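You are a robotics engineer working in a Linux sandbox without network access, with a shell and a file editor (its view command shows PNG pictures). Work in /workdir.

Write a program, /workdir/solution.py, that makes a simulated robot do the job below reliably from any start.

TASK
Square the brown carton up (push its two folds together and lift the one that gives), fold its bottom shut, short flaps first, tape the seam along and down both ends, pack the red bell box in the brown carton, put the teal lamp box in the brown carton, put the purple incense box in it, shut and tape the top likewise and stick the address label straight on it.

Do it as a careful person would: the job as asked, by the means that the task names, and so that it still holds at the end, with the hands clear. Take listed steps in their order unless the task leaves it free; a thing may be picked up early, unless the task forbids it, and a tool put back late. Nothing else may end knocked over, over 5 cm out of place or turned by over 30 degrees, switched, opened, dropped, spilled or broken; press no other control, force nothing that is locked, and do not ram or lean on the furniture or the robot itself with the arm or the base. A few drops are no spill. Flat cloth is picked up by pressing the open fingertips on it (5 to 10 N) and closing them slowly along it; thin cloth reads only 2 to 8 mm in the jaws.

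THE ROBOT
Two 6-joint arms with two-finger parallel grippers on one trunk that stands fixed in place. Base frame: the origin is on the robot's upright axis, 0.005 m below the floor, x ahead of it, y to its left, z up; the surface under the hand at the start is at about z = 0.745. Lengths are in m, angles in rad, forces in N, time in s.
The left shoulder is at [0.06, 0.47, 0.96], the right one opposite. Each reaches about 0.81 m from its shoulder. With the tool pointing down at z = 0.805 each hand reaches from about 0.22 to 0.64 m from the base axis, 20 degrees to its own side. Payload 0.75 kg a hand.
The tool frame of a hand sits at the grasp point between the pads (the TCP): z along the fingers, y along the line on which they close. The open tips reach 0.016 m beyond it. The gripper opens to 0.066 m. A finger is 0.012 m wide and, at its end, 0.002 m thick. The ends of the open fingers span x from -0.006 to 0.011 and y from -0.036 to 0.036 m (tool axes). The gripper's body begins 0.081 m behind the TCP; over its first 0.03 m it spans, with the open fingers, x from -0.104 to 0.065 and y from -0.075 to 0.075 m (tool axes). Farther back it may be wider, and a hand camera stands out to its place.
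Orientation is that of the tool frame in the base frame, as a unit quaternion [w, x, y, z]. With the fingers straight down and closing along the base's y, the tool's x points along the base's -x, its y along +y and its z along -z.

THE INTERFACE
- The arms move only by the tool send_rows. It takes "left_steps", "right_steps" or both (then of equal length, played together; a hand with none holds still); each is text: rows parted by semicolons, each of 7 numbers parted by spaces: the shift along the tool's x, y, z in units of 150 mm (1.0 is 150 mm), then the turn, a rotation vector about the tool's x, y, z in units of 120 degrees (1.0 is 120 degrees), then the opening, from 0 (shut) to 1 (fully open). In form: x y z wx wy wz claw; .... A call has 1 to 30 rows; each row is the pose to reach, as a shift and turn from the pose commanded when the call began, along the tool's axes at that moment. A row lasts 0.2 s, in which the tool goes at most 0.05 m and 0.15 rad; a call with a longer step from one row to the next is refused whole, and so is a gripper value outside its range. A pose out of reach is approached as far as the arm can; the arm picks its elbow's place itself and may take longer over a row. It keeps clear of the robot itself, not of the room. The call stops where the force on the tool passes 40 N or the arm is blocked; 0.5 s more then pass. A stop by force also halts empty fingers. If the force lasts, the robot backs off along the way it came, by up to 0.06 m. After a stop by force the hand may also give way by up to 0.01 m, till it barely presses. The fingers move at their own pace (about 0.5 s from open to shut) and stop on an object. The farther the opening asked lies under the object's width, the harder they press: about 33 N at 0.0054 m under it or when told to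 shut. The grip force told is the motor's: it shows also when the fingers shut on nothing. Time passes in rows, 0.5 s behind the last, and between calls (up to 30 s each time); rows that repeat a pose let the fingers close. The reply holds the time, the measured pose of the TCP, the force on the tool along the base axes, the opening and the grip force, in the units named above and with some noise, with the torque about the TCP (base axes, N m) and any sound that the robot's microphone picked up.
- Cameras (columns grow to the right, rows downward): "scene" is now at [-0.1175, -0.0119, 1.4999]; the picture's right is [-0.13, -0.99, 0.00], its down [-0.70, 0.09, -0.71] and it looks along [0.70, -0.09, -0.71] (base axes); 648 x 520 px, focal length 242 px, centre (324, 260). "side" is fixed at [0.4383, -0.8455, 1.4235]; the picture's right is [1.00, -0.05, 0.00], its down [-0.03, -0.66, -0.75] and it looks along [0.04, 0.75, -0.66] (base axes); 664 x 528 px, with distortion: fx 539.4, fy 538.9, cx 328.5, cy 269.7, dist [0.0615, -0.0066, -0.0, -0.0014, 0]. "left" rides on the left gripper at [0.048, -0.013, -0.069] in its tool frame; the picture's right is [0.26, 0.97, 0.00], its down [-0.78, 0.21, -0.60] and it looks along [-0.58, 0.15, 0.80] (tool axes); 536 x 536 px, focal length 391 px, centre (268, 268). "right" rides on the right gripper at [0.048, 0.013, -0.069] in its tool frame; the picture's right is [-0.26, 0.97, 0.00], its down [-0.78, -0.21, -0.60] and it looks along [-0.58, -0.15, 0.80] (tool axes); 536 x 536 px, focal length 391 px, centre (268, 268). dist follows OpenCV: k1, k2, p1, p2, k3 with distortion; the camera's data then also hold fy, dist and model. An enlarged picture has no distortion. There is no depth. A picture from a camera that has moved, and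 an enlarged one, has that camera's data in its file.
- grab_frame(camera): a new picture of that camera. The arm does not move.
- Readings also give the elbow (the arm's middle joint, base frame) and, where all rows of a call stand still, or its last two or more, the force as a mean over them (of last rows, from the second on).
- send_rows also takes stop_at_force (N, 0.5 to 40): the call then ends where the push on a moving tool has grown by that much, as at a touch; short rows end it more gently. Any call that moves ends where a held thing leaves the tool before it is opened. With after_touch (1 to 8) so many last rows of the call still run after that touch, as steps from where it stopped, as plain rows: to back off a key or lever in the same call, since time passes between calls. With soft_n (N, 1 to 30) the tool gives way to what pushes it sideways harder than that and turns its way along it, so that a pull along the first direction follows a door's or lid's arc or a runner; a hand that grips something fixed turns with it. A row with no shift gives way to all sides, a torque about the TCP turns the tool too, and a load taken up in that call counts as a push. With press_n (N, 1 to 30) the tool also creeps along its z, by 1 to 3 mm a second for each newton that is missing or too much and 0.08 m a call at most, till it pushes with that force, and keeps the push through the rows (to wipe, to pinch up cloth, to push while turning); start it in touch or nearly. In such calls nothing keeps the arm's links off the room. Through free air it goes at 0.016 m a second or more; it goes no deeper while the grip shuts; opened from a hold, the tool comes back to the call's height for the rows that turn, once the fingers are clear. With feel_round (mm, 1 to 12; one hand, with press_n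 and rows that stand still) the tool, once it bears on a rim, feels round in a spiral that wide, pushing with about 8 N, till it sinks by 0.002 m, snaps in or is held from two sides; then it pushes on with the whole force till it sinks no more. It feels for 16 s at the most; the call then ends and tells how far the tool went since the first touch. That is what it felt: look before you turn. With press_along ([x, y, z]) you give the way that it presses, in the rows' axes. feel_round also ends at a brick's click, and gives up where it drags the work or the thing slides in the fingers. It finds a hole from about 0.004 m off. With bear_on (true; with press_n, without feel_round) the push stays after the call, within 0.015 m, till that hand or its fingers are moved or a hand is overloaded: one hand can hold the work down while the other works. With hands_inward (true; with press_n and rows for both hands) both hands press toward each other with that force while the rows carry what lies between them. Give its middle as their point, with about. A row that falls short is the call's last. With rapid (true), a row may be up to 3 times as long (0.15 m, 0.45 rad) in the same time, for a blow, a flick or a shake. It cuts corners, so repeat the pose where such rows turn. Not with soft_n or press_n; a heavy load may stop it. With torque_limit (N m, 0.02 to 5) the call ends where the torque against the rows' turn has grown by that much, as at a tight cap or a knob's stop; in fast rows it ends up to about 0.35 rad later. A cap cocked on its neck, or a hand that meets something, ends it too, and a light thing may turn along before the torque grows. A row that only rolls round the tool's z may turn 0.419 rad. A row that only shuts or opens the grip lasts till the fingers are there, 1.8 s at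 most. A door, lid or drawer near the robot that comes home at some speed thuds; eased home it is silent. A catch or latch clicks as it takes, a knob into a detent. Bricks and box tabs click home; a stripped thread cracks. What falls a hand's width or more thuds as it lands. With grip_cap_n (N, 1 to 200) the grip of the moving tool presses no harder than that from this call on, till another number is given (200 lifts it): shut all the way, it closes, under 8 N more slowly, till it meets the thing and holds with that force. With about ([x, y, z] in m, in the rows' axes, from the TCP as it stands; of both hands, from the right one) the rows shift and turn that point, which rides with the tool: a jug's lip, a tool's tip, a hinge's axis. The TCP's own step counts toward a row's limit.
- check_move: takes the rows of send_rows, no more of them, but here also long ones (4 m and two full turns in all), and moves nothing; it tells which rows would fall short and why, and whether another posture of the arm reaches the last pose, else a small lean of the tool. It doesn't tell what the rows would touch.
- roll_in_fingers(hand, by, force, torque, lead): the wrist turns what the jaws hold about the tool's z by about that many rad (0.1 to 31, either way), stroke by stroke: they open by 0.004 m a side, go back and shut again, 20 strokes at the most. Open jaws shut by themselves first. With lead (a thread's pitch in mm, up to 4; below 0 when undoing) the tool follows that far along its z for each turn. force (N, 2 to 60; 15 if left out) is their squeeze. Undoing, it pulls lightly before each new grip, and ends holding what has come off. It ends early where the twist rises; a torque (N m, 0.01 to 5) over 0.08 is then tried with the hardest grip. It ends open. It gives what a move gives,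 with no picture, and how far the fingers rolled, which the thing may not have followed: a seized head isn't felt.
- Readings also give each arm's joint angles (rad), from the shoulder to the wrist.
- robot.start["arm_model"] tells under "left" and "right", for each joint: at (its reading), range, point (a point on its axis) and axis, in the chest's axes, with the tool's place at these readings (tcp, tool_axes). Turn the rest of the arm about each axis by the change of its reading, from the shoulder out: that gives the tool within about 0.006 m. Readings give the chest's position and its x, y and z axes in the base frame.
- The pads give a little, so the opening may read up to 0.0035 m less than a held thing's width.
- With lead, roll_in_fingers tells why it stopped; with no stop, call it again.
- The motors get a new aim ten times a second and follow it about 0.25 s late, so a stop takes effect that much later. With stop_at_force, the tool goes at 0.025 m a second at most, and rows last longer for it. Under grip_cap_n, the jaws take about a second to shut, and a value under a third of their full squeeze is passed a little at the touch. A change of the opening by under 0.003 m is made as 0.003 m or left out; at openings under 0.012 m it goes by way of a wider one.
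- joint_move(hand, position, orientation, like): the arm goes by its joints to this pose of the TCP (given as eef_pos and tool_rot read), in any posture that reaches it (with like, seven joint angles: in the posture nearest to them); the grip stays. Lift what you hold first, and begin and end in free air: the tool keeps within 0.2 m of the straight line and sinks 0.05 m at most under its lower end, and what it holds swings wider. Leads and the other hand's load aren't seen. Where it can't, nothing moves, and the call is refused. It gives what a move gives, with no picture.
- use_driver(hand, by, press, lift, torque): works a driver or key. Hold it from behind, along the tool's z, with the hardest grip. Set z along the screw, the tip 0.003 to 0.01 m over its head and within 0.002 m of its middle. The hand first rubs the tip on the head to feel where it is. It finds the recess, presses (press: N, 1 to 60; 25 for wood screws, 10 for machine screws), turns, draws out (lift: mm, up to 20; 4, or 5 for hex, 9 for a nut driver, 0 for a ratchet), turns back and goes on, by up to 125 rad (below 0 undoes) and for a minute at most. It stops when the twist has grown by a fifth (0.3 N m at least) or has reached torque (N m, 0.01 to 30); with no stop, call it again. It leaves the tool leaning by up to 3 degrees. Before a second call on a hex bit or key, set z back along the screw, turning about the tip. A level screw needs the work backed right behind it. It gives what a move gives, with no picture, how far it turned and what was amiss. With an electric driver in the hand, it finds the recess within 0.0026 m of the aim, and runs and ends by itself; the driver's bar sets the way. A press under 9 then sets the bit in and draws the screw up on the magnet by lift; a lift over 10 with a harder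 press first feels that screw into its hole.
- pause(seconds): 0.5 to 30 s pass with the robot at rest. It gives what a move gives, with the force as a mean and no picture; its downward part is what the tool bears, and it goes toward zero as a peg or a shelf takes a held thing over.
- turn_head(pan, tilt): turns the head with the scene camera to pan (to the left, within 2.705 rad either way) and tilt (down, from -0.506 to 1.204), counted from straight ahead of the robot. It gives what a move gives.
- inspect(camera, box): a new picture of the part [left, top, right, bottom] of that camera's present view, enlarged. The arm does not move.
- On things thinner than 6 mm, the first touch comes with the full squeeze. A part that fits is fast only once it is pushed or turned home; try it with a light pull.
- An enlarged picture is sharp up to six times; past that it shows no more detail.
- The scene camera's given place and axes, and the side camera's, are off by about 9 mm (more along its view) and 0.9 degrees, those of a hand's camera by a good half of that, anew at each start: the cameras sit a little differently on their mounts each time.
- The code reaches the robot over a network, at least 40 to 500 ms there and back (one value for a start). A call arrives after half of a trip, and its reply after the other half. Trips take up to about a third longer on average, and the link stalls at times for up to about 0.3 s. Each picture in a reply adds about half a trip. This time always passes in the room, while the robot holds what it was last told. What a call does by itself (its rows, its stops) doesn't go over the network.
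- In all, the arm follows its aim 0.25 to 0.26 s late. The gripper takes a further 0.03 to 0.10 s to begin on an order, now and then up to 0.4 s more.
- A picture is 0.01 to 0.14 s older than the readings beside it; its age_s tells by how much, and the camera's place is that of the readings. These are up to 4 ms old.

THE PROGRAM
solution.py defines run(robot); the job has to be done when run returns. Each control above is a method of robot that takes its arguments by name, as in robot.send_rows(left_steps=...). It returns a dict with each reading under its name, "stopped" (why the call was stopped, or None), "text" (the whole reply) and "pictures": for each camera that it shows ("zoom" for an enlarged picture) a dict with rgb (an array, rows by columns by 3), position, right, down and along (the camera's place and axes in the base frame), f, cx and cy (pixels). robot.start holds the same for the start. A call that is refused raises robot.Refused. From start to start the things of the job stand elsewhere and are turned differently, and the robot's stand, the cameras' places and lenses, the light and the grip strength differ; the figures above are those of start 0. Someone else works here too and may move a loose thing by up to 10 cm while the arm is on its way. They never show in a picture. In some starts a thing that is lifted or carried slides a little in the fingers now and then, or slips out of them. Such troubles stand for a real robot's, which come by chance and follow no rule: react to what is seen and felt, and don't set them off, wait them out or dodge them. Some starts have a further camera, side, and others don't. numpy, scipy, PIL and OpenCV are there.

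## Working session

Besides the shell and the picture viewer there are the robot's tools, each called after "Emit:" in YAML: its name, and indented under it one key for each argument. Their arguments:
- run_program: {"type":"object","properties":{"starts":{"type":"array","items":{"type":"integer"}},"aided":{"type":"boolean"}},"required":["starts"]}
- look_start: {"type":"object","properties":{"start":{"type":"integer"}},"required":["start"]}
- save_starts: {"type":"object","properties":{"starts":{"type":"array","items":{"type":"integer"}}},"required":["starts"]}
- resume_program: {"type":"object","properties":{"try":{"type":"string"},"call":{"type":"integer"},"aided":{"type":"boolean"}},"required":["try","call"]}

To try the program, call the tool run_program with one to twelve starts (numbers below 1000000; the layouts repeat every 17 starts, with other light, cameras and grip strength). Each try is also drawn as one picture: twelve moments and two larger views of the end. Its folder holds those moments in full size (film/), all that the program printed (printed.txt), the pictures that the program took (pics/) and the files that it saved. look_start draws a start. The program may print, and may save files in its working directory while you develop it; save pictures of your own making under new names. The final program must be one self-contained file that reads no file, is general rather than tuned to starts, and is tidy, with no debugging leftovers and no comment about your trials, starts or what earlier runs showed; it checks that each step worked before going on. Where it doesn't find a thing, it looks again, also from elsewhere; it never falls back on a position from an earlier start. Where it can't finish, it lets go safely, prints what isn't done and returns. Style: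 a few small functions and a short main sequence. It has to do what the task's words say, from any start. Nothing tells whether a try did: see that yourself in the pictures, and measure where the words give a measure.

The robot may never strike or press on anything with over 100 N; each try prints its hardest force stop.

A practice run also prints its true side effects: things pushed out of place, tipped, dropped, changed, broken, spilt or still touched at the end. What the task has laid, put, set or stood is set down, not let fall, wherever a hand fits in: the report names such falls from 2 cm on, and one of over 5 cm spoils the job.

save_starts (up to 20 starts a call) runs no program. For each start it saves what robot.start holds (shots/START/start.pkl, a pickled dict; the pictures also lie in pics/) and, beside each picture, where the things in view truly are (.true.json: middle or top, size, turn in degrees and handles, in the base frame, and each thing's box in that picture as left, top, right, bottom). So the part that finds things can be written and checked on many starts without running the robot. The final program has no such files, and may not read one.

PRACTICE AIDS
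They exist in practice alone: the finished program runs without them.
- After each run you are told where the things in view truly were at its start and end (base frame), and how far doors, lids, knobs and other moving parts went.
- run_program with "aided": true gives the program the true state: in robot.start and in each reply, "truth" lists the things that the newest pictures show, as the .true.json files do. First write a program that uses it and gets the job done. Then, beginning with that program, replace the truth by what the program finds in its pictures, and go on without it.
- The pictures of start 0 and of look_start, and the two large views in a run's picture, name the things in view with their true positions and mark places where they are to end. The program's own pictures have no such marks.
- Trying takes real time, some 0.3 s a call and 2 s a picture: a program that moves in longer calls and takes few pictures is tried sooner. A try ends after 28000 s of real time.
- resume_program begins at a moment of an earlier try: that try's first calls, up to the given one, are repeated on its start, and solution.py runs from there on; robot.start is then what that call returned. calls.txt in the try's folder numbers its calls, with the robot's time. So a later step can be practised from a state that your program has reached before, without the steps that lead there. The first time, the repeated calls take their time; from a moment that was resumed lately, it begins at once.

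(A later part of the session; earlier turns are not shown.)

```bash
cd /workdir && cat dev/sight.py
```

```text
from core import *

# ---------------------------------------------------------------- shapes of the things, as lists of blocks

# The carton: half its inner length and width, half a wall's height, a flap's length, the card.
LONG, WIDE, HALF, FLAP, CARD = 0.12, 0.085, 0.0507, 0.086, 0.0035
END, SIDE = LONG + CARD / 2, WIDE + CARD / 2
OPEN, SHUT = (0,) * 4, (90,) * 4
BOARD = 0.012
# In the gun's axes (from the middle of its handle: toward the roller, toward the roll, up as it lies).
ROLL, ROLLER, ROLLER_RADIUS = np.array([0.114, 0.031, 0]), np.array([0.234, -0.033, 0]), 0.0125


class Item(NamedTuple):
    """A box to pack: its size and hue, its place along the carton and the hand's lean there."""
    name: str
    size: tuple
    hue: float
    slot: float
    lean: float


ITEMS = [Item("red bell box", (0.05, 0.05, 0.075), 355, -0.056, 24), Item("teal lamp box", (0.052, 0.052, 0.06), 180, 0.004, 24),
         Item("purple incense box", (0.13, 0.042, 0.036), 285, -0.032, -15)]


def standing(place, length, width, height):
    return place.block((-length / 2, -width / 2, 0), (length / 2, width / 2, height))


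def ring(place, radius):
    return [place.turned(Z, angle).block((-0.004, radius, 0), (0.004, radius, 0)) for angle in range(0, 360, 20)]


def carton_shape(top, angle=90, upper=OPEN, lower=OPEN):
    """top is the middle of the opening, angle that of the near left corner. Flaps count near, right, far, left."""
    blocks, slant = [], WIDE * rot(Z, angle) @ X
    for k, (middle, heading) in enumerate([(-slant, 0), (LONG * X, angle), (slant, 180), (-LONG * X, 180 + angle)]):
        wall = top.shifted(*middle[:2], -HALF, heading).shifted(0, -CARD / 2)
        half, hinge = (WIDE, HALF - 0.004) if k % 2 else (LONG, HALF)
        blocks.append(wall.block((-half, -CARD / 2, -hinge), (half, CARD / 2, hinge)))
        for end, fold in ((1, upper[k]), (-1, lower[k])):
            if fold is not None:
                flap = wall.shifted(0, 0, end * hinge).turned(X, end * (90 - fold))
                blocks.append(flap.block((0.003 - half, 0, -CARD / 2), (half - 0.003, FLAP, CARD / 2)))
    return blocks


def mouth(mat, angle):
    """The near opening of the carton that lies on its side. mat is the table under the lowest wall's middle."""
    rise = WIDE * rot(Y, -angle) @ X
    return mat.shifted(rise[0], -HALF, CARD + rise[2]).turned(X, 90)


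def lying_shape(mat, angle, lower=OPEN):
    return carton_shape(mouth(mat, angle), angle, OPEN, lower)


def flat_shape(mat):
    return lying_shape(mat, 2)


def item_shape(item, place, height):
    """An item that stands on the side which makes it most nearly this high."""
    height, *others = sorted(item.size, key=lambda side: abs(side - height))
    return [standing(place, max(others), min(others), height)]


def board_shape(board):
    return [standing(board, 0.2, 0.32, BOARD), *label_shape(board.shifted(0, -0.096, 0.087))]


def label_shape(label):
    return [standing(label, 0.076, 0.114, 0), standing(label.shifted(0, 0.026, -0.075), 0.118, 0.116, 0.074)]


def gun_shape(gun):
    face = gun.shifted(*ROLL + 0.024 * Z)
    return [gun.block((-0.058, -0.01, -0.015), (0.058, 0.01, 0.015)), *ring(face, 0.0545), *ring(face, 0.0387),
            *ring(gun.shifted(*ROLLER + 0.027 * Z), ROLLER_RADIUS)]


# ---------------------------------------------------------------- sight

class View(NamedTuple):
    """A picture with its camera: place (axes right, down, along), focal length and centre."""
    place: Place
    f: float
    centre: np.ndarray
    rgb: np.ndarray
    heed: np.ndarray = np.float32(1)

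    def pixels(self, points):
        seen = (points - self.place.p) @ self.place.R
        return self.centre + self.f * seen[..., :2] / np.maximum(seen[..., 2:], 0.01)

    def scale(self, point):
        """Pixels to a metre at a point."""
        return self.f / max((point - self.place.p) @ self.place.R[:, 2], 0.05)

    def slopes(self, blur):
        """The colours' change from pixel to pixel, across and down, as a share of the brightness there."""
        soft = cv2.GaussianBlur(self.rgb.astype(np.float32), (0, 0), blur)
        light = cv2.GaussianBlur(soft.sum(axis=2), (0, 0), 20)[..., None] + 40
        return [self.heed * slope / light for slope in np.gradient(soft, axis=(1, 0))]

    def only(self, hue):
        """This view, in which only the edges of what has this hue count."""
        hsv = cv2.cvtColor(cv2.blur(self.rgb, (3, 3)).astype(np.float32), cv2.COLOR_RGB2HSV)
        mask = (np.abs((hsv[..., 0] - hue + 180) % 360 - 180) < (14 if hue > 340 else 40)) & (hsv[..., 1] > 0.35)
        mask = cv2.medianBlur((mask & (hsv[..., 2] > 25)).astype(np.float32), 5)
        return self._replace(heed=cv2.dilate(mask, np.ones((9, 9)))[..., None])


def outline(view, blocks, hiders):
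    """Points on the blocks' edges that the camera sees, with the edges' normals in the picture and their blocks."""
    spots = []
    for k, (_, _, half) in enumerate(blocks):
        for along, corner in itertools.product(range(3), [(0, 1, 1), (0, 1, -1), (0, -1, 1), (0, -1, -1)]):
            count = int(half[along] / 0.003)
            spots += [(k, along, *np.roll(np.r_[(2 * n + 1) / count - 1, corner[1:]], along) * half) for n in range(count)]
    spots = np.unique(spots, axis=0)
    owners, along, spots = spots[:, 0].astype(int), spots[:, 1].astype(int), spots[:, 2:]
    points = on_blocks(blocks, owners, spots)
    middles, axes, halves = map(np.array, zip(*blocks, *hiders))
    inside = np.einsum("nbi,bij->nbj", points[:, None] - middles, axes)
    toward = np.einsum("ni,bij->nbj", view.place.p - points, axes) + 1e-9
    hull = np.sign(toward) * (halves - 0.0002)
    hidden = np.maximum(((-hull - inside) / toward).max(axis=2), 0) < np.minimum(((hull - inside) / toward).min(axis=2), 1)
    joined = (np.abs(inside) < halves + 0.0002).all(axis=2)[:, :len(blocks)].sum(axis=1) > 1
    pixels = view.pixels(points)
    normals = unit(view.pixels(points + 0.001 * axes[owners, :, along]) - pixels)[:, ::-1] * [1, -1]
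    shown = ~hidden.any(axis=1) & ~joined & ((pixels > 3) & (pixels < np.array(view.rgb.shape[1::-1]) - 4)).all(axis=1)
    return owners[shown], spots[shown], normals[shown]


def on_blocks(blocks, owners, spots):
    middles, axes, _ = map(np.array, zip(*blocks))
    return middles[owners] + np.einsum("nij,nj->ni", axes[owners], spots)


class Edges:
    """The picture's edges next to a shape's outline, looked for about reach metres to both sides."""

    def __init__(self, view, blocks, hiders, reach):
        owners, spots, normals = outline(view, blocks, hiders)
        if len(spots) < 20:
            raise Failed("a thing is hidden from the camera")
        points = on_blocks(blocks, owners, spots)
        steps = np.linspace(-2.5, 2.5, 101)
        self.width = max(reach * view.scale(points.mean(axis=0)), 1.0)
        lines = view.pixels(points)[:, None] + self.width * steps[:, None] * normals[:, None]
        across, down = (cv2.remap(slope, lines.astype(np.float32), None, cv2.INTER_CUBIC)
                        for slope in view.slopes(0.8 + self.width / 10))
        strength = norm(across * normals[:, None, :1] + down * normals[:, None, 1:])
        peaks = (strength > 0.003) & (strength >= np.roll(strength, 1, 1)) & (strength >= np.roll(strength, -1, 1))
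        appeal = peaks * np.sqrt(strength) * np.exp(-steps ** 2 / 2) * (np.abs(steps) < 2.4)
        found = appeal.any(axis=1)
        self.sought, self.owners, self.spots, self.normals = len(spots), owners[found], spots[found], normals[found]
        self.pixels = lines[found, appeal[found].argmax(axis=1)]

    def misfit(self, view, blocks):
        """How far each edge lies from the outline, in widths of the search."""
        off = view.pixels(on_blocks(blocks, self.owners, self.spots)) - self.pixels
        return (off * self.normals).sum(axis=1) / self.width


def search(view, shape, guess, hiders, reach, yaw, forms):
    """The place and form, on a grid round a guess, at which a shape's outline meets most edges."""
    scale = view.scale(guess.p)
    across, down = view.slopes(max(1.0, 0.0012 * scale))
    spread = np.ones((1 + 2 * round(0.0015 * scale),) * 2)
    planes = np.array([np.pad(cv2.dilate(np.tanh(norm(across * np.cos(a) + down * np.sin(a)) * scale / 30), spread), 1)
                       for a in np.arange(8) * np.pi / 8])
    steps = np.arange(-reach, reach + 0.002, 0.004)
    shifts = np.array([(u, v, 0) for u in steps for v in steps])
    best = (-1, guess, forms[0])
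    for form in forms:
        blocks = shape(guess, *form)
        owners, spots, normals = outline(view, blocks, hiders)
        some = slice(None, None, 1 + len(spots) // 250)
        points = (on_blocks(blocks, owners[some], spots[some]) - guess.p) @ guess.R
        angles = np.arctan2(normals[some, 1], normals[some, 0])
        for turned in np.linspace(-yaw, yaw, 3 + 2 * int(2.5 * yaw * norm(points).max())) if len(points) else []:
            pixels = view.pixels(guess.p + (points @ rot(Z, turned).T + shifts[:, None]) @ guess.R.T)
            columns, rows = np.clip(pixels + 1.5, 0, np.array(planes.shape[:0:-1]) - 1).astype(int).T
            scores = planes[np.round((angles - np.radians(turned)) * 8 / np.pi).astype(int)[:, None] % 8, rows, columns].mean(axis=0)
            if scores.max() > best[0]:
                best = scores.max(), guess.shifted(*shifts[scores.argmax()], turned), form
    return best[1:]


def refine(view, shape, place, form, hiders, free=(0, 1, 5)):
    """Fit a shape's place, in the free ones of its six ways, and its form to the picture's edges."""
    def changed(x):
        return place.nudged(x[:len(free)] @ np.eye(6)[list(free)]), *(form + 100 * x[len(free):])

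    x = np.zeros(len(free) + len(form))
    for reach in (0.006, 0.006, 0.003, 0.0015, 0.001) if len(free) == 6 else (0.003, 0.0015, 0.001):
        edges = Edges(view, shape(*changed(x)), hiders, reach)
        x = least_squares(lambda x: np.r_[edges.misfit(view, shape(*changed(x))), x], x, loss="cauchy", f_scale=0.5).x
    share = (np.abs(edges.misfit(view, shape(*changed(x)))) < 1).sum() / edges.sought
    return changed(x), share, edges


class Worker(Body):
    """The body with its cameras, and what it knows of how they sit on their mounts."""

    def __init__(self, robot):
        super().__init__(robot)
        self.mounts = {camera: np.zeros(6) for camera in ("scene", "left", "right")}
        self.call("turn_head", pan=-0.2, tilt=0.9)
        self.wide = self.take("grab_frame", camera="scene")
        self.lenses = {arm.name: self.take("grab_frame", camera=arm.name).place.within(arm.told) for arm in self.arms}

    def take(self, control, **arguments):
        """A picture with its camera's place as told."""
        picture, = self.call(control, **arguments)["pictures"].values()
        axes = Rotation.from_matrix(np.column_stack([picture["right"], picture["down"], picture["along"]])).as_matrix()
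        return View(Place(np.array(picture["position"]), axes), picture["f"],
                    np.array([picture["cx"], picture["cy"]]) - 0.5, picture["rgb"])

    def lens(self, arm, q):
        """Where a hand's camera truly is at these readings of the joints."""
        return Place(*arm.chain(q + arm.offsets)[:2]) @ self.lenses[arm.name].nudged(self.mounts[arm.name])

    def corrected(self, view):
        return view._replace(place=self.wide.place.nudged(self.mounts["scene"]) @ view.place.within(self.wide.place))

    def zoom(self, blocks, margin):
        """An enlarged picture of some blocks from the head."""
        corners = [middle + axes @ ((half + margin) * signs) for middle, axes, half in blocks
                   for signs in itertools.product((-1, 1), repeat=3)]
        pixels, size = self.wide.pixels(np.array(corners)), np.array(self.wide.rgb.shape[1::-1])
        half = size / 2 * np.clip((np.ptp(pixels, axis=0) / size).max(), 0.15, 1)
        middle = np.clip((pixels.min(axis=0) + pixels.max(axis=0)) / 2, half, size - half)
        return self.corrected(self.take("inspect", camera="scene", box=np.r_[middle - half, middle + half].astype(int).tolist()))

    def peek(self, arm, blocks, _):
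        """A picture from a hand's camera, which goes over the blocks for it if that hand is free."""
        before, free = arm.target, arm.grip > 0 and not arm.push.any()
        for q in self.viewpoints(arm, blocks[0][0], int(free)):
            self.swing(arm, q)
        view = self.take("grab_frame", camera=arm.name)._replace(place=self.lens(arm, arm.q))
        if free:
            self.swing(arm, before)
        return view

    def viewpoints(self, arm, target, count):
        """Joint angles, far apart from each other, at which a hand's camera looks at a point."""
        chance, hand, found = np.random.default_rng(1), BASE.within(self.lenses[arm.name]), []
        for _ in range(500):
            sight = rot(Z, chance.uniform(0, 360)) @ rot(X, chance.uniform(0, 45)) @ -Z
            p, R = Place(target - chance.uniform(0.33, 0.44) * sight, frame(sight, X)).turned(Z, chance.uniform(0, 360)) @ hand
            q = arm.posture([Way(p, R, 1)])[None]
            if arm.room(p[None], R[None], q) > 0.02 and self.gaps(arm, q) > 0.06 and abs(q[0, 4]) > 0.3:
                found.append(q[0])
        chosen, weights = [arm.target], np.array([3, 3, 3, 1, 2, 0.7])
        for _ in range(min(count, len(found))):
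            chosen.append(max(found, key=lambda q: norm(weights * (chosen - q)).min()))
        return sorted(chosen[1:], key=lambda q: q[5])

    def fit(self, view, shape, guess, reach, yaw, forms=((),), free=(0, 1, 5)):
        """A shape's place and form near a guess, the share of its outline that the picture bears out, and the edges."""
        balls = [ball for arm in self.arms for centres, radii in [arm.balls(arm.q[None] + arm.offsets, loaded=False)]
                 for ball in zip(centres[0], radii)]
        hiders = [self.blocks["platform"]] + [(centre, np.eye(3), np.full(3, 0.8 * radius)) for centre, radius in balls
                                              if (centre - view.place.p) @ view.place.R[:, 2] > 1.5 * radius]
        return refine(view, shape, *search(view, shape, guess, hiders, reach, yaw, forms), hiders, free)

    def find(self, name, shape, guess, reach, yaw, forms=((),), hue=None):
        """A thing's place and form. Where it is not near the guess, look farther round, then from the hands."""
        if not self.robot:
            return guess, *forms[0]
        blocks = [block for form in forms for block in shape(guess, *form)]
        for more, look in enumerate([self.zoom, self.zoom, partial(self.peek, self.right), partial(self.peek, self.left)]):
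            reach, yaw = (max(reach, 0.12), max(yaw, 30)) if more else (reach, yaw)
            with suppress(Failed):
                view = look(blocks, 0.7 * reach)
                found, share, _ = self.fit(view.only(hue) if hue else view, shape, guess, reach, yaw, forms)
                if share > 0.5:
                    return found
        raise Failed(f"the {name} is not to be seen")


# ---------------------------------------------------------------- calibration

def sightings(body, arm, mat):
    """The flat carton's edges as a hand's camera sees them from several sides."""
    for q in body.viewpoints(arm, mat.at(WIDE, 0), 9):
        body.swing(arm, q)
        view = body.take("grab_frame", camera=arm.name)
        with suppress(Failed):
            _, share, edges = body.fit(view, flat_shape, mat, 0.06, 9, free=range(6))
            if share > 0.35:
                yield arm, arm.q, view, edges
    body.park(arm)


def calibrate(body, mat):
    """Find the joints' offsets, the cameras' mounts and the carton's place that make all its pictures agree."""
    overview = body.zoom(flat_shape(mat), 0.02)
    seen = [*sightings(body, body.right, mat), *sightings(body, body.left, mat)]
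    body.check(len(seen) >= 14, "the hands' cameras do not see the carton")
    spreads = np.array([[0.05] * 6] * 2 + [[0.005] * 3 + [0.006] * 3] * 2 + [[0.008] * 3 + [0.012] * 3, [1, 1, 1, 0, 0, 1]])

    def adopt(x):
        body.left.offsets, body.right.offsets, *mounts, change = x.reshape(6, 6) * spreads
        body.mounts = dict(zip(("left", "right", "scene"), mounts))
        views = [view._replace(place=body.lens(arm, q)) for arm, q, view, _ in seen]
        return views + [body.corrected(overview)], flat_shape(mat.nudged(change))

    def misfits(x):
        views, blocks = adopt(x)
        return np.concatenate([found.misfit(view, blocks) for found, view in zip(edges, views)])

    x, edges = np.zeros(36), [found for *_, found in seen + [body.fit(overview, flat_shape, mat, 0.008, 1)]]
    for slack, reach in [(20, None), (3, None), (0.5, 0.002), (0.5, 0.001), (0.5, None)]:
        x = least_squares(lambda x: np.r_[slack * np.arctan(misfits(x) / slack), 2 * x], x, ftol=1e-4).x
        views, blocks = adopt(x)
        edges = [Edges(view, blocks, [], reach) for view in views] if reach else edges
    body.check(np.median(np.abs(misfits(x))) < 0.6, "the cameras disagree about the carton")
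    for arm in body.arms:
        arm.target = arm.q + arm.offsets
    return mat.nudged(x[30:] * spreads[5])
```

```bash
cd /workdir && head -c 29000 dev/stages.py
```

```text
from sight import *

# ---------------------------------------------------------------- the table

def find_item(body, item, guess, reach=0.11, yaw=45):
    """An item's place and height."""
    heights = [(height,) for height in dict.fromkeys(item.size[::-1]) if height < 0.1]
    return body.find(item.name, partial(item_shape, item), guess, reach, yaw, heights, item.hue)


def find_flat(body, guess):
    return body.find("flat carton", flat_shape, guess, 0.11, 30)


def find_gun(body, guess):
    return body.find("tape gun", gun_shape, guess, 0.11, 30)


def find_lying(body, guess, angles):
    body.mat, body.angle = body.find("lying carton", partial(lying_shape, lower=body.lower), guess, 0.05, 12,
                                     [(angle,) for angle in angles])
    body.work = lying_shape(body.mat, body.angle, body.lower)


def find_standing(body, guess, upper, angles=(90,)):
    body.top, body.angle = body.find("standing carton", partial(carton_shape, upper=upper, lower=body.lower), guess, 0.03, 9,
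                                     [(angle,) for angle in angles])
    body.work = carton_shape(body.top, body.angle, upper, body.lower)
    return body.top


def approach(body, find, found, hover):
    """Bring the hands over a thing, and again if it has been moved meanwhile."""
    for _ in range(4):
        hover(*found)
        before, found = found[0], find(found[0])
        if norm(found[0].p - before.p) < 0.008 and norm(found[0].u - before.u) < 0.1:
            return found
    raise Failed("a thing does not stay where it is")


def survey(body):
    """Find the things on the table, and calibrate the arms and cameras on the flat carton."""
    body.blocks["table"] = BASE.block((0.2, -1, 0), (1.2, 1, 0.86))
    for arm in body.arms:
        body.park(arm)
    lamp, _ = find_item(body, ITEMS[1], Place(np.array([0.5, 0.05, 0.745 + BOARD]), rot(Z, -90)), 0.25)
    board, = body.find("order board", board_shape, lamp.shifted(-0.05, -0.044, -BOARD), 0.05, 12)
    mat, = find_flat(body, board.shifted(0.275, -0.035))
    body.blocks["beyond"] = board.block((0.1, 0.36, 0), (0.7, 0.6, 0.35))
    body.mat, body.lower = calibrate(body, mat), OPEN
    board, = body.find("order board", board_shape, Place(np.r_[board.p[:2], body.mat.p[2]], board.R), 0.05, 3)
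    body.gun, = find_gun(body, board.shifted(body.mat.within(board).p[0] + 0.43, -0.11, BOARD + 0.029, 90))
    body.board, body.work = board, flat_shape(body.mat)
    body.blocks.update(table=board.block((-0.5, -0.2, -0.5), (1, 0.6, -0.011)), board=board_shape(board)[0],
                       feeder=board.block((-0.06, -0.155, 0), (0.06, -0.011, 0.087)), gun=gun_block(body.gun))
    for item in ITEMS:
        body.blocks[item], = item_shape(item, *find_item(body, item, board.shifted(0, 0.08, BOARD)))


def gun_block(gun):
    return gun.block((-0.06, -0.045, -0.04), (0.247, 0.085, 0.029))


def has_room(body, top):
    """Whether the carton would stand on the table between the two boards."""
    corners = np.array([top.at(u, v) for u in (-END, END) for v in (-SIDE, SIDE)])
    u, v, _ = ((corners - body.board.p) @ body.board.R).T
    return 0.108 < u.min() and u.max() < body.gun.within(body.board).p[0] - 0.112 and v.min() > -0.22 and corners[:, 0].min() > 0.2


def spots(body, height):
    """Places for the standing carton's opening, slantwise before the robot, where both hands reach round it best."""
    for u, v, heading in sorted(itertools.product((0.27, 0.295, 0.32), (-0.09, -0.065, -0.04, -0.01), (-68, -64, -72, -60, -76)),
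                                key=lambda spot: spot[0] + abs(spot[1] + 0.06) + abs(spot[2] + 67) / 200):
        spot = Place(body.board.at(u, v, height), rot(Z, heading))
        if has_room(body, spot):
            yield spot


# ---------------------------------------------------------------- squaring and turning the carton

def at_folds(mat, stance, angle, shift, lean, force, gap=0.0):
    """The left hand's rear finger as a stop at the low fold, the right one's at the fold that gives."""
    (tilt, head_start, least_lean), down = stance, frame(-Z, -mat.u)
    low = mat.at(max(head_start + shift, 0) - LONG - 0.003, -min(0.035, tilt / 800), 0.001)
    slid = max(0, 0.041 - 0.053 / np.tan(np.radians(angle))) if force else 0.085 * (angle > 45)
    span = (2 * LONG + 0.006 + slid) * mat.u + rot(mat.v, -angle) @ mat.u * 2 * WIDE - min(0.012, 0.002 + angle / 2000) * Z
    stop = low - (gap + max(head_start, 0)) * bool(gap) * mat.u + tilt / 10000 * Z
    return (tips(stop, rot(mat.v, -max(lean, least_lean)) @ rot(mat.u, tilt) @ down, 1, 0.004, -3 * Z * (not gap), finger=1),
            tips(low + span + gap * mat.u, rot(mat.v, min(25, 13 + angle / 2)) @ down, 1, 0.004, -force * unit(span), finger=-1))


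def push_open(body, stance):
    """Push the folds together and lead the one that gives up and over, since the card springs half way back."""
    rows = [(2, 0, 6, 0, 0.01), (2, 0, 14, 4), (3, 0, 16, 16), (7, 0.003, 19, 22), (12, 0.008, 22, 16), (18, 0.015, 27, 13),
            (25, 0.025, 35, 11), (35, 0.035, 44, 9), (45, 0.045, 54, 7)] + [(angle, 0.045, 54, 5) for angle in range(55, 140, 10)]

    def hover(mat):
        for arm, way in zip(body.arms, at_folds(mat, stance, *rows[0])):
            body.enter(arm, [way.moved(0.04 * Z), way])

    mat, = approach(body, partial(find_flat, body), [body.mat], hover)
    body.together(at_folds(mat, stance, *row) for row in rows)
    body.wait(8)
    body.go(body.right, *[at_folds(mat, stance, angle, 0.045, 54, 0, 0.004)[1] for angle in range(135, 55, -10)])
    body.together([(body.left.goal.moved(0.1 * Z - 0.01 * mat.u, STEADY), body.right.goal.moved(0.08 * Z + 0.04 * mat.u))])
    body.park(body.left)
    find_lying(body, mat.shifted(0.13 + stance[1], 0), (78, 60, 66, 72, 84, 90))


def square(body):
    body.best(push_open, itertools.product(range(0, 40, 7), (0, 0.01, -0.015, 0.018, -0.03, -0.045), (0, 13, 20)))
    body.check(body.angle > 55, "the carton has fallen shut again")


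def stand_up(body, plan):
    """Pinch the lying carton's upper wall over its flap, and stand the carton on its far end."""
    (goal, offset, sidle), arm, lying = plan, body.right, mouth(body.mat, body.angle)

    def on_wall(top, grip, sidle=min(sidle, 0)):
        return tips(top.at(offset, WIDE * np.sin(np.radians(body.angle)) + CARD / 2, -0.009),
                    rot(top.v, -sidle) @ frame(-top.R[:, 2], -top.v), grip, SLOW)

    ahead, stood = on_wall(lying, 1, sidle), on_wall(goal, 0)
    lifted, over = on_wall(lying, 0).moved(0.04 * Z, SLOW), stood.moved(0.03 * Z, STEADY)
    middle = Way(*[part[0] for part in between(lifted, over, 2)[:2]], 0).moved(0.07 * Z, STEADY)
    ways = [ahead.moved(0.012 * Z - 0.12 * ahead.R[:, 2]), ahead.moved(-0.03 * ahead.R[:, 2], STEADY), on_wall(lying, 1), lifted,
            middle, over, stood, Way(stood.p - 0.115 * stood.R[:, 2] - 0.015 * goal.v, rot(goal.u, 15) @ stood.R, 1, STEADY)]
    body.enter(arm, ways)
    body.go(arm, *ways)
    body.work = carton_shape(goal, body.angle, OPEN, body.lower)
    body.park(arm)
    find_standing(body, goal, OPEN, body.angle + np.array([0, -6, 6, 12]))


def stand_at(body, goal):
    body.best(stand_up, itertools.product([goal], (0, 0.05, -0.05), (15, 30, -15, 45, -30)))


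def shear(body, spot, peak=150):
    """Pull the long flaps past each other and back, so that the standing carton rests square at a spot."""
    def on_flaps(top, angle, grip, height=0.0):
        far = WIDE * rot(Z, angle) @ X + [-0.07, CARD / 2, 0]
        return [tips(top.at(*arm.side * far[:2], FLAP - 0.016 + height), aimed(arm.side * top.u, 46 - 4 * arm.side), grip, SLOW) for arm in body.arms]

    def skewed(angles):
        return [on_flaps(spot.shifted(-WIDE * np.cos(np.radians(angle)), 0), angle, 0) for angle in angles]

    there = [on_flaps(body.top, body.angle, 0.5, 0.045), on_flaps(body.top, body.angle, 0.5), *skewed(np.linspace(90, peak, 7))]
    for arm, ways in zip(body.arms, zip(*there)):
        body.enter(arm, list(ways))
    body.together(there)
    body.wait(10)
    body.together([*skewed(np.linspace(peak, 90, 7)), on_flaps(spot, 90, 0.4, 0.05)])
    find_standing(body, spot, OPEN, (90, 84, 96))


def set_square(body):
    """Stand the opened carton bottom up where both hands can work on it, with square corners."""
    def work_at(double, spot):
        stand_at(double, spot.shifted(0.02, 0.005))
        shear(double, spot)
        seal(double)

    spot = body.choose(work_at, spots(body, 2 * HALF + FLAP))
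    stand_at(body, spot.shifted(0.02, 0.005))
    for attempt in range(3):
        shear(body, spot, np.clip(135 + 1.5 * (90 - body.angle) + 10 * attempt, 0, 155) if body.angle < 88 else 88)
        if abs(body.angle - 89.5) < 2.5:
            return
    raise Failed("the carton does not stay square")


def tip_over(body, mat):
    """Clamp the carton between its ends and lay it on its far side, so that its open end faces the robot."""
    top = body.top

    def clamp(pivot, angle, gap, force):
        return (tips(pivot.at(-END - 0.002 - gap, 0), aimed(pivot.u, 10), 0, SLOW, force * pivot.u),
                tips(pivot.at(END + 0.002 + gap, 0), rot(pivot.u, -angle) @ aimed(-pivot.u, 10), 1, SLOW, -force * pivot.u))

    first, last = top.shifted(0, -0.05, -HALF), mat.shifted(0, 0, SIDE + 0.051)
    change = last.within(first)
    ways = [clamp(first.shifted(0, 0, 0.08), 0, 0.03, 0), clamp(first, 0, 0.015, 0), clamp(first, 0, 0, 0), clamp(first, 0, 0, 12)]
    for share in np.linspace(0, 1, 7):
        pivot = first.nudged(share * np.r_[change.p, rotvec(change.R)]).shifted(0, 0, 0.015 + 0.057 * np.sin(np.pi * share))
        ways.append(clamp(pivot, 90 * share, 0, 12))
    ways += [clamp(last, 90, 0, 12), clamp(last, 90, 0.02, 0), clamp(last.shifted(0, 0, 0.1), 90, 0.03, 0)]
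    for arm, own in zip(body.arms, zip(*ways)):
        body.enter(arm, list(own))
    body.together(ways)
    body.lower, body.work = SHUT, lying_shape(mat, 90, SHUT)
    body.park(body.left)
    find_lying(body, mat, (90,))


def turn_upright(body):
    """Turn the carton over and stand it to the right of the spot where it will be shut."""
    def work_at(double, spot):
        double.top, double.lower, double.spot = spot.shifted(ASIDE, 0), SHUT, spot
        double.park(double.right)
        for step in (pack, seal, stick_label):
            step(double)

    def turn_by(body, mat):
        tip_over(body, mat)
        stand_at(body, body.spot.shifted(ASIDE, 0))

    body.spot = body.choose(work_at, (spot for spot in spots(body, 2 * HALF + CARD / 2) if has_room(body, spot.shifted(ASIDE, 0))))
    body.best(turn_by, [body.board.shifted(u, v, 0, yaw) for v, u, yaw in itertools.product((0, -0.04, 0.04), (0.32, 0.28), (10, 0, 20))])


# ---------------------------------------------------------------- flaps

def fold_short(body, top):
    """Push both short flaps down against each other. The left hand stays on its flap."""
    ways = {}
    for arm in body.arms:
        inward = arm.side * top.u
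        ways[arm] = [tips(top.at(-arm.side * END, 0, -0.004) + rot(arm.side * top.v, angle) @ (radius * Z - gap * inward),
                          aimed(inward, pitch), 1, SLOW)
                     for angle, radius, gap, pitch in [(0, 0.075, 0.03, 40), (0, 0.068, 0.004, 40), (20, 0.068, 0.004, 45),
                                                       (45, 0.066, 0.004, 50), (70, 0.062, 0.004, 55), (98, 0.052, 0.004, 60)]]
        body.enter(arm, ways[arm])
    body.move(ways)
    body.wait(5)
    body.go(body.left, tips(top.at(-0.078, -0.04, -0.01), aimed(top.u, 48), 0, SLOW))
    body.go(body.right, body.right.goal.moved(0.05 * Z + 0.02 * top.u, STEADY))


def overbend(body, top):
    """Squeeze the right short flap against its wall, so that it springs back no farther than level."""
    arm, astride = body.right, tips(top.at(0.1125, 0.035, -0.039), rot(top.u, 20) @ frame(-Z, -top.u), 0.8, SLOW)
    body.go(arm, astride.moved(0.1 * Z), astride)
    body.open(arm, 0.36)
    body.wait(10)
    body.go(arm, astride.moved(0.09 * Z, SLOW), astride.moved(0.13 * Z + 0.08 * top.u))


def fold_long(body, top, arm, pitch, angle):
    """Pinch the near (left hand) or far (right hand) long flap by its end and fold it."""
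    def on_flap(angle, grip, out=0.095):
        fold = rot(-arm.side * top.u, angle)
        return tips(top.at(-arm.side * out, -arm.side * SIDE) + fold @ (0.062 * Z), fold @ aimed(arm.side * top.u, pitch), grip, SLOW)

    ways = [on_flap(0, 0.5, 0.15), on_flap(0, 0.5)] + [on_flap(part, 0) for part in np.linspace(0, angle, 5)[1:]]
    body.enter(arm, ways)
    body.go(arm, *ways)
    return on_flap


def fold_flaps(body):
    """Fold the short flaps, then the long ones. In the end the open left hand presses both long flaps shut."""
    left, right, low = body.left, body.right, body.lower == SHUT
    fold_short(body, body.top)
    overbend(body, body.top)
    top = find_standing(body, body.top, (0, None, 0, None))
    on_far = body.best(lambda body, pitch: fold_long(body, top, body.right, pitch, 80), (38, 30, 46, 54))
    body.work = carton_shape(top, 90, (0, 90, 80, 90), body.lower)
    body.go(left, left.goal.moved(0.04 * Z - 0.06 * top.u, STEADY))
    angle = 70 if low else 78
    on_near = fold_long(body, top, left, 23 if low else 18, angle)
    body.wait(8)
    body.go(left, on_near(0.8 * angle, 0), on_near(0.58 * angle, 0), on_near(0.58 * angle, 0.5, 0.15))
    body.work = carton_shape(top, 90, (45, 90, 80, 90), body.lower)
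    ways = [tips(top.at(-0.065, v, height), aimed(top.u, 24), 1, SLOW, -force * Z)
            for v, height, force in [(-0.018, 0.09, 0), (-0.016, 0.045, 0), (0, 0.022, 0), (0, 0.006, 10)]]
    body.enter(left, ways)
    body.go(left, *ways[:3])
    body.go(right, on_far(73, 0), on_far(73, 0.25, 0.16))
    body.go(left, ways[3])
    find_standing(body, top, (90, None, 90, None))


# ---------------------------------------------------------------- tape

WALL, TWISTS = END + ROLLER_RADIUS, (0, 6, -6, 12, -12)
GUN_BALLS = np.array([[-0.045, 0, 0, 0.02], [0.02, 0, 0, 0.02], [0.17, -0.015, 0, 0.034], [0.21, -0.02, 0, 0.034]]
                     + [[*ROLL + 0.022 * rot(Z, angle) @ X, 0.032] for angle in range(0, 360, 60)])


def carry(arm, gun):
    """Note how the gun sits in the tool's axes."""
    arm.gun, arm.weight = gun, 4.0
    arm.load = np.column_stack([gun.p + GUN_BALLS[:, :3] @ gun.R.T, GUN_BALLS[:, 3]])


def held_gun(droop):
    R = rot(Y, -droop) @ np.diag([1.0, -1, -1])
    return Place(np.array([0.003, 0, 0.012]) - R @ [0.035, 0, -0.008], R)


def on_handle(gun, twist, grip):
    return tips(gun.at(0.035, 0, -0.012), rot(Z, twist) @ aimed(-gun.u, 90), grip, SLOW)


def lift_gun(body, twist):
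    arm = body.right

    def hover(gun):
        grasp = on_handle(gun, twist, 0.8)
        body.enter(arm, [grasp.moved(0.06 * Z), grasp])

    gun, = approach(body, partial(find_gun, body), [body.gun], hover)
    del body.blocks["gun"]
    body.go(arm, on_handle(gun, twist, 0.8), on_handle(gun, twist, 0))
    carry(arm, held_gun(0))
    body.go(arm, arm.goal.moved(0.06 * Z, SLOW), arm.goal.moved(0.2 * Z, STEADY))
    carry(arm, held_gun(25))


def take_gun(body):
    """Take the gun by its handle and let it swing in a light grip till it hangs nose down."""
    arm = body.right
    body.best(lift_gun, TWISTS)
    body.enter(arm, [tips(np.r_[body.top.at(0.25, 0)[:2], 1.15], aimed(body.top.v, -10), 0)])
    body.send({arm: [arm.aim] * 10}, grip_cap_n=8)
    body.send({arm: [arm.aim] * 5}, grip_cap_n=200)
    body.check(arm.width > 0.012, "the tape gun is not in the hand")
    side, = body.find("tape gun in the hand", lambda side: gun_shape(side.turned(X, -90)),
                      (arm.pose @ held_gun(-10)).turned(X, 90), 0.02, 12)
    carry(arm, side.turned(X, -90).within(arm.pose))


def rolling(body, u, height, swing, push=(0, 0), pace=0.004):
    """The roller in the seam's plane, with the gun's nose swung toward the carton's right end."""
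    top, gun = body.top, body.right.gun
    R = rot(top.v, -swing) @ frame(-top.v, top.u) @ gun.R.T
    return Way(top.at(u, 0, height + CARD / 2) - R @ gun.at(*ROLLER), R, 0, pace, push[0] * top.u + push[1] * Z)


def draw_tape(body, part, rips, *rows):
    """Roll along a part of the carton and listen for the tape that is drawn off the roll."""
    body.heard = []
    body.go(body.right, *[rolling(body, *row) for row in rows])
    body.check(body.heard.count("rip") >= rips, f"no tape was drawn along the {part}")


def tape_left_end(body, stance):
    """The left hand presses on the far flap, clear of the gun, while the roller goes down the left end."""
    (u, yaw, pitch), top = stance, body.top
    press = tips(top.at(u, 0.066, 0.004), aimed(rot(Z, -yaw) @ top.u, pitch) @ rot(Z, -30), 0, SLOW, -13 * Z)
    above = press.moved(0.03 * Z + 0.01 * (top.v - top.u))
    body.enter(body.left, [above, press])
    body.go(body.left, press)
    draw_tape(body, "left end", 2, (-WALL, -0.003, 66, (8, 0)), (-WALL, -0.046, 66, (8, 0)), (-WALL - 0.012, -0.04, 66))
    body.go(body.left, above)
    body.park(body.left)


def lay_tape(body):
    """Lay one strip up the right end, along the seam and down the left end, while the left hand holds the flaps."""
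    left, right = body.arms
    body.go(right, rolling(body, 0.22, 0.04, -20, pace=FAST), rolling(body, WALL + 0.02, -0.04, -63, pace=STEADY))
    draw_tape(body, "right end", 2, (WALL, -0.046, -63), (WALL, -0.046, -63, (-8, 0)), (WALL, -0.004, -67, (-8, 0)),
              (WALL + 0.005, 0.02, -60))
    draw_tape(body, "seam", 4, (0.118, 0.022, -8, (0, 0), STEADY), (0.118, ROLLER_RADIUS, -8, (0, -9)), (0, ROLLER_RADIUS, -8, (0, -9)))
    body.go(left, left.goal.moved(0.04 * Z - 0.03 * body.top.u))
    body.park(left)
    draw_tape(body, "seam", 4, (-0.118, ROLLER_RADIUS, -8, (0, -9)), (-END, 0.022, 0), (-WALL, 0.022, 35, (0, 0), STEADY),
              (-WALL - 0.008, 0.002, 66, (0, 0), STEADY))
    body.best(tape_left_end, itertools.product((-0.07, -0.085), (35, 43, 27), (38, 30)))
    body.go(right, rolling(body, -WALL - 0.04, 0.02, 30, pace=STEADY), rolling(body, -WALL - 0.04, 0.09, 0, pace=STEADY))


def lower_gun(body, twist):
    arm, grasp = body.right, on_handle(body.gun, twist, 0)
    body.enter(arm, [grasp.moved(0.2 * Z), grasp])
    arm.load = np.zeros((0, 4))
    body.go(arm, grasp.moved(0.08 * Z, STEADY), grasp)
    arm.weight = 0.0
    body.go(arm, grasp._replace(grip=0.8).moved(0.1 * Z, STEADY))


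def return_gun(body):
    carry(body.right, held_gun(25))
    body.best(lower_gun, TWISTS)
    body.gun, = find_gun(body, body.gun)
    body.blocks["gun"] = gun_block(body.gun)
    find_standing(body, body.top, (90, None, 90, None))


def seal(body):
    for step in (fold_flaps, take_gun, lay_tape, return_gun):
        step(body)


# ---------------------------------------------------------------- packing

ASIDE = 0.13


def pick(body, arm, item, guess, grasps, further):
    """Take an item by the best of some grasps (quarter turn, twist, pitch) and go on through further waypoints."""
    def plan(found, grasp):
        (place, height), (quarter, twist, pitch) = found, grasp
        length, width, _ = 2 * item_shape(item, *found)[0][2]
        bite = Place(np.array([(0.025 - length / 2) * bool(twist), 0, 0.85 * height - 0.011]), np.eye(3))
        held = place.turned(Z, quarter * (length == width)) @ bite
        way = tips(held.p, rot(Z, twist) @ aimed(arm.side * held.u, pitch), 1, SLOW)
        return [way.moved(0.05 * Z), way, *further(way._replace(grip=0), bite, pitch, height)]

    def follow(body, ways):
        body.enter(getattr(body, arm.name), ways)
        body.go(getattr(body, arm.name), *ways)

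    def hover(*found):
        chosen[:] = body.choose(lambda double, grasp: follow(double, plan(found, grasp)), grasps)
        body.enter(arm, plan(found, chosen))

    find, chosen = partial(find_item, body, item), []
    ways = plan(approach(body, find, find(guess), hover), chosen)
    body.go(arm, *ways[:2])
    body.open(arm, 0, 12)
    body.check(arm.width > 0.025, f"the {item.name} is not in the hand")
    body.go(arm, *ways[2:])


def pass_on(body, item, relay):
    """The left hand brings an item from the board to where the right hand reaches it."""
    def further(grasp, bite, pitch, _):
        down = tips((relay @ bite).p, aimed(relay.u, pitch), 0, SLOW)
        return [grasp.moved(0.09 * Z, STEADY), down.moved(0.1 * Z, STEADY), down, down._replace(grip=1).moved(0.06 * Z, STEADY)]

    middle, axes, half = body.blocks.pop(item)
    pick(body, body.left, item, Place(middle - half[2] * Z, axes), list(itertools.product((0, 90), (0, 15, 28, 38), (60, 50, 42, 35))), further)
    body.park(body.left)


def put_in(body, item, relay):
    """The right hand sets an item down in the carton, leaning so that the item comes to stand near a long wall."""
    top = body.top

    def further(grasp, bite, pitch, height):
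        R = rot(top.u, item.lean) @ aimed(-top.u, pitch)
        down = tips(top.at(item.slot, 0.104 * R[:, 2] @ top.v + 0.004 * np.sign(item.lean), bite.p[2] + 0.017 - 2 * HALF), R, 0, SLOW)
        free = down._replace(grip=min(1, (2 * item_shape(item, top, height)[0][2][1] + 0.009) / JAWS))
        return [grasp.moved(0.21 * Z, STEADY), down.moved(0.2 * Z, STEADY), down.moved(0.04 * Z, STEADY), down,
                free.moved(0.05 * Z, SLOW), free.moved(0.17 * Z, STEADY)]

    pick(body, body.right, item, relay, [(0, 0, 66), (0, 0, 70), (0, 0, 62)], further)
    body.park(body.right)


def relay_place(body):
    return body.top.shifted(-0.235, 0, body.board.p[2] - body.top.p[2])


def push_home(body):
    """Push the carton by its right end to the spot where both hands can work on it."""
    ways = [tips(top.at(END + gap, 0, -0.014), aimed(-top.u, 38), 1, SLOW)
            for top, gap in [(body.top, 0.02), (body.top, 0.005), (body.spot, 0.001), (body.spot, 0.04)]]
    body.enter(body.right, ways)
    body.go(body.right, *ways)
    find_standing(body, body.spot, OPEN)


def pack(body):
    for item in ITEMS:
        pass_on(body, item, relay_place(body))
        put_in(body, item, relay_place(body))
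        find_standing(body, body.top, OPEN)
    push_home(body)


# ---------------------------------------------------------------- label

def stick_label(body):
    """Peel the label off by its free end, lay it along the near flap and dab it down from its far end on."""
    left, right, top = body.left, body.right, body.top
    label, = body.find("address label", label_shape, body.board.shifted(0, -0.096, 0.087), 0.05, 15)
    grasp, feeder = tips(label.at(0, -0.044), aimed(label.v, 50) @ rot(Z, 90), 0.3, SLOW), body.blocks.pop("feeder")
    flap, held = top.shifted(0, -SIDE / 2, 0.002), grasp._replace(grip=0)
    ways = [grasp.moved(-0.06 * grasp.R[:, 2]), grasp]
    ways += [held.moved(up * Z + ahead * label.v, 0.004) for up, ahead in [(0.02, 0), (0.05, 0.01), (0.08, 0.025), (0.15, 0.05)]]
    ways += [tips(flap.at(u, 0, height), aimed(top.u, 40) @ rot(Z, 90), 0, SLOW)
             for u, height in [(-0.015, 0.13), (-0.015, 0.08), (-0.037, 0.045), (-0.05, 0.022)]]
    body.work = [*body.work, feeder]
    body.enter(left, ways)
    body.go(left, *ways)

    def dabs(*places):
        pressed = [tips(flap.at(u, 0), aimed(-top.u, 60), 0.5, SLOW, -8 * Z) for u in places]
        return [way for dab in pressed for way in (dab.moved(0.015 * Z, STEADY), dab, dab.moved(0.015 * Z, STEADY))]

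    ways = dabs(0.048, 0.032, 0.016, 0, -0.016, -0.032, -0.048)
    body.enter(right, [ways[0].moved(0.04 * Z), *ways])
    body.go(right, *ways[:8])
    body.open(left, 0.15)
    body.go(left, left.goal.moved(-0.03 * top.u, 0.004), left.goal.moved(0.06 * (Z - top.u)))
    body.park(left)
    body.go(right, *ways[8:], ways[-1].moved(0.05 * Z))
    body.park(right)
```

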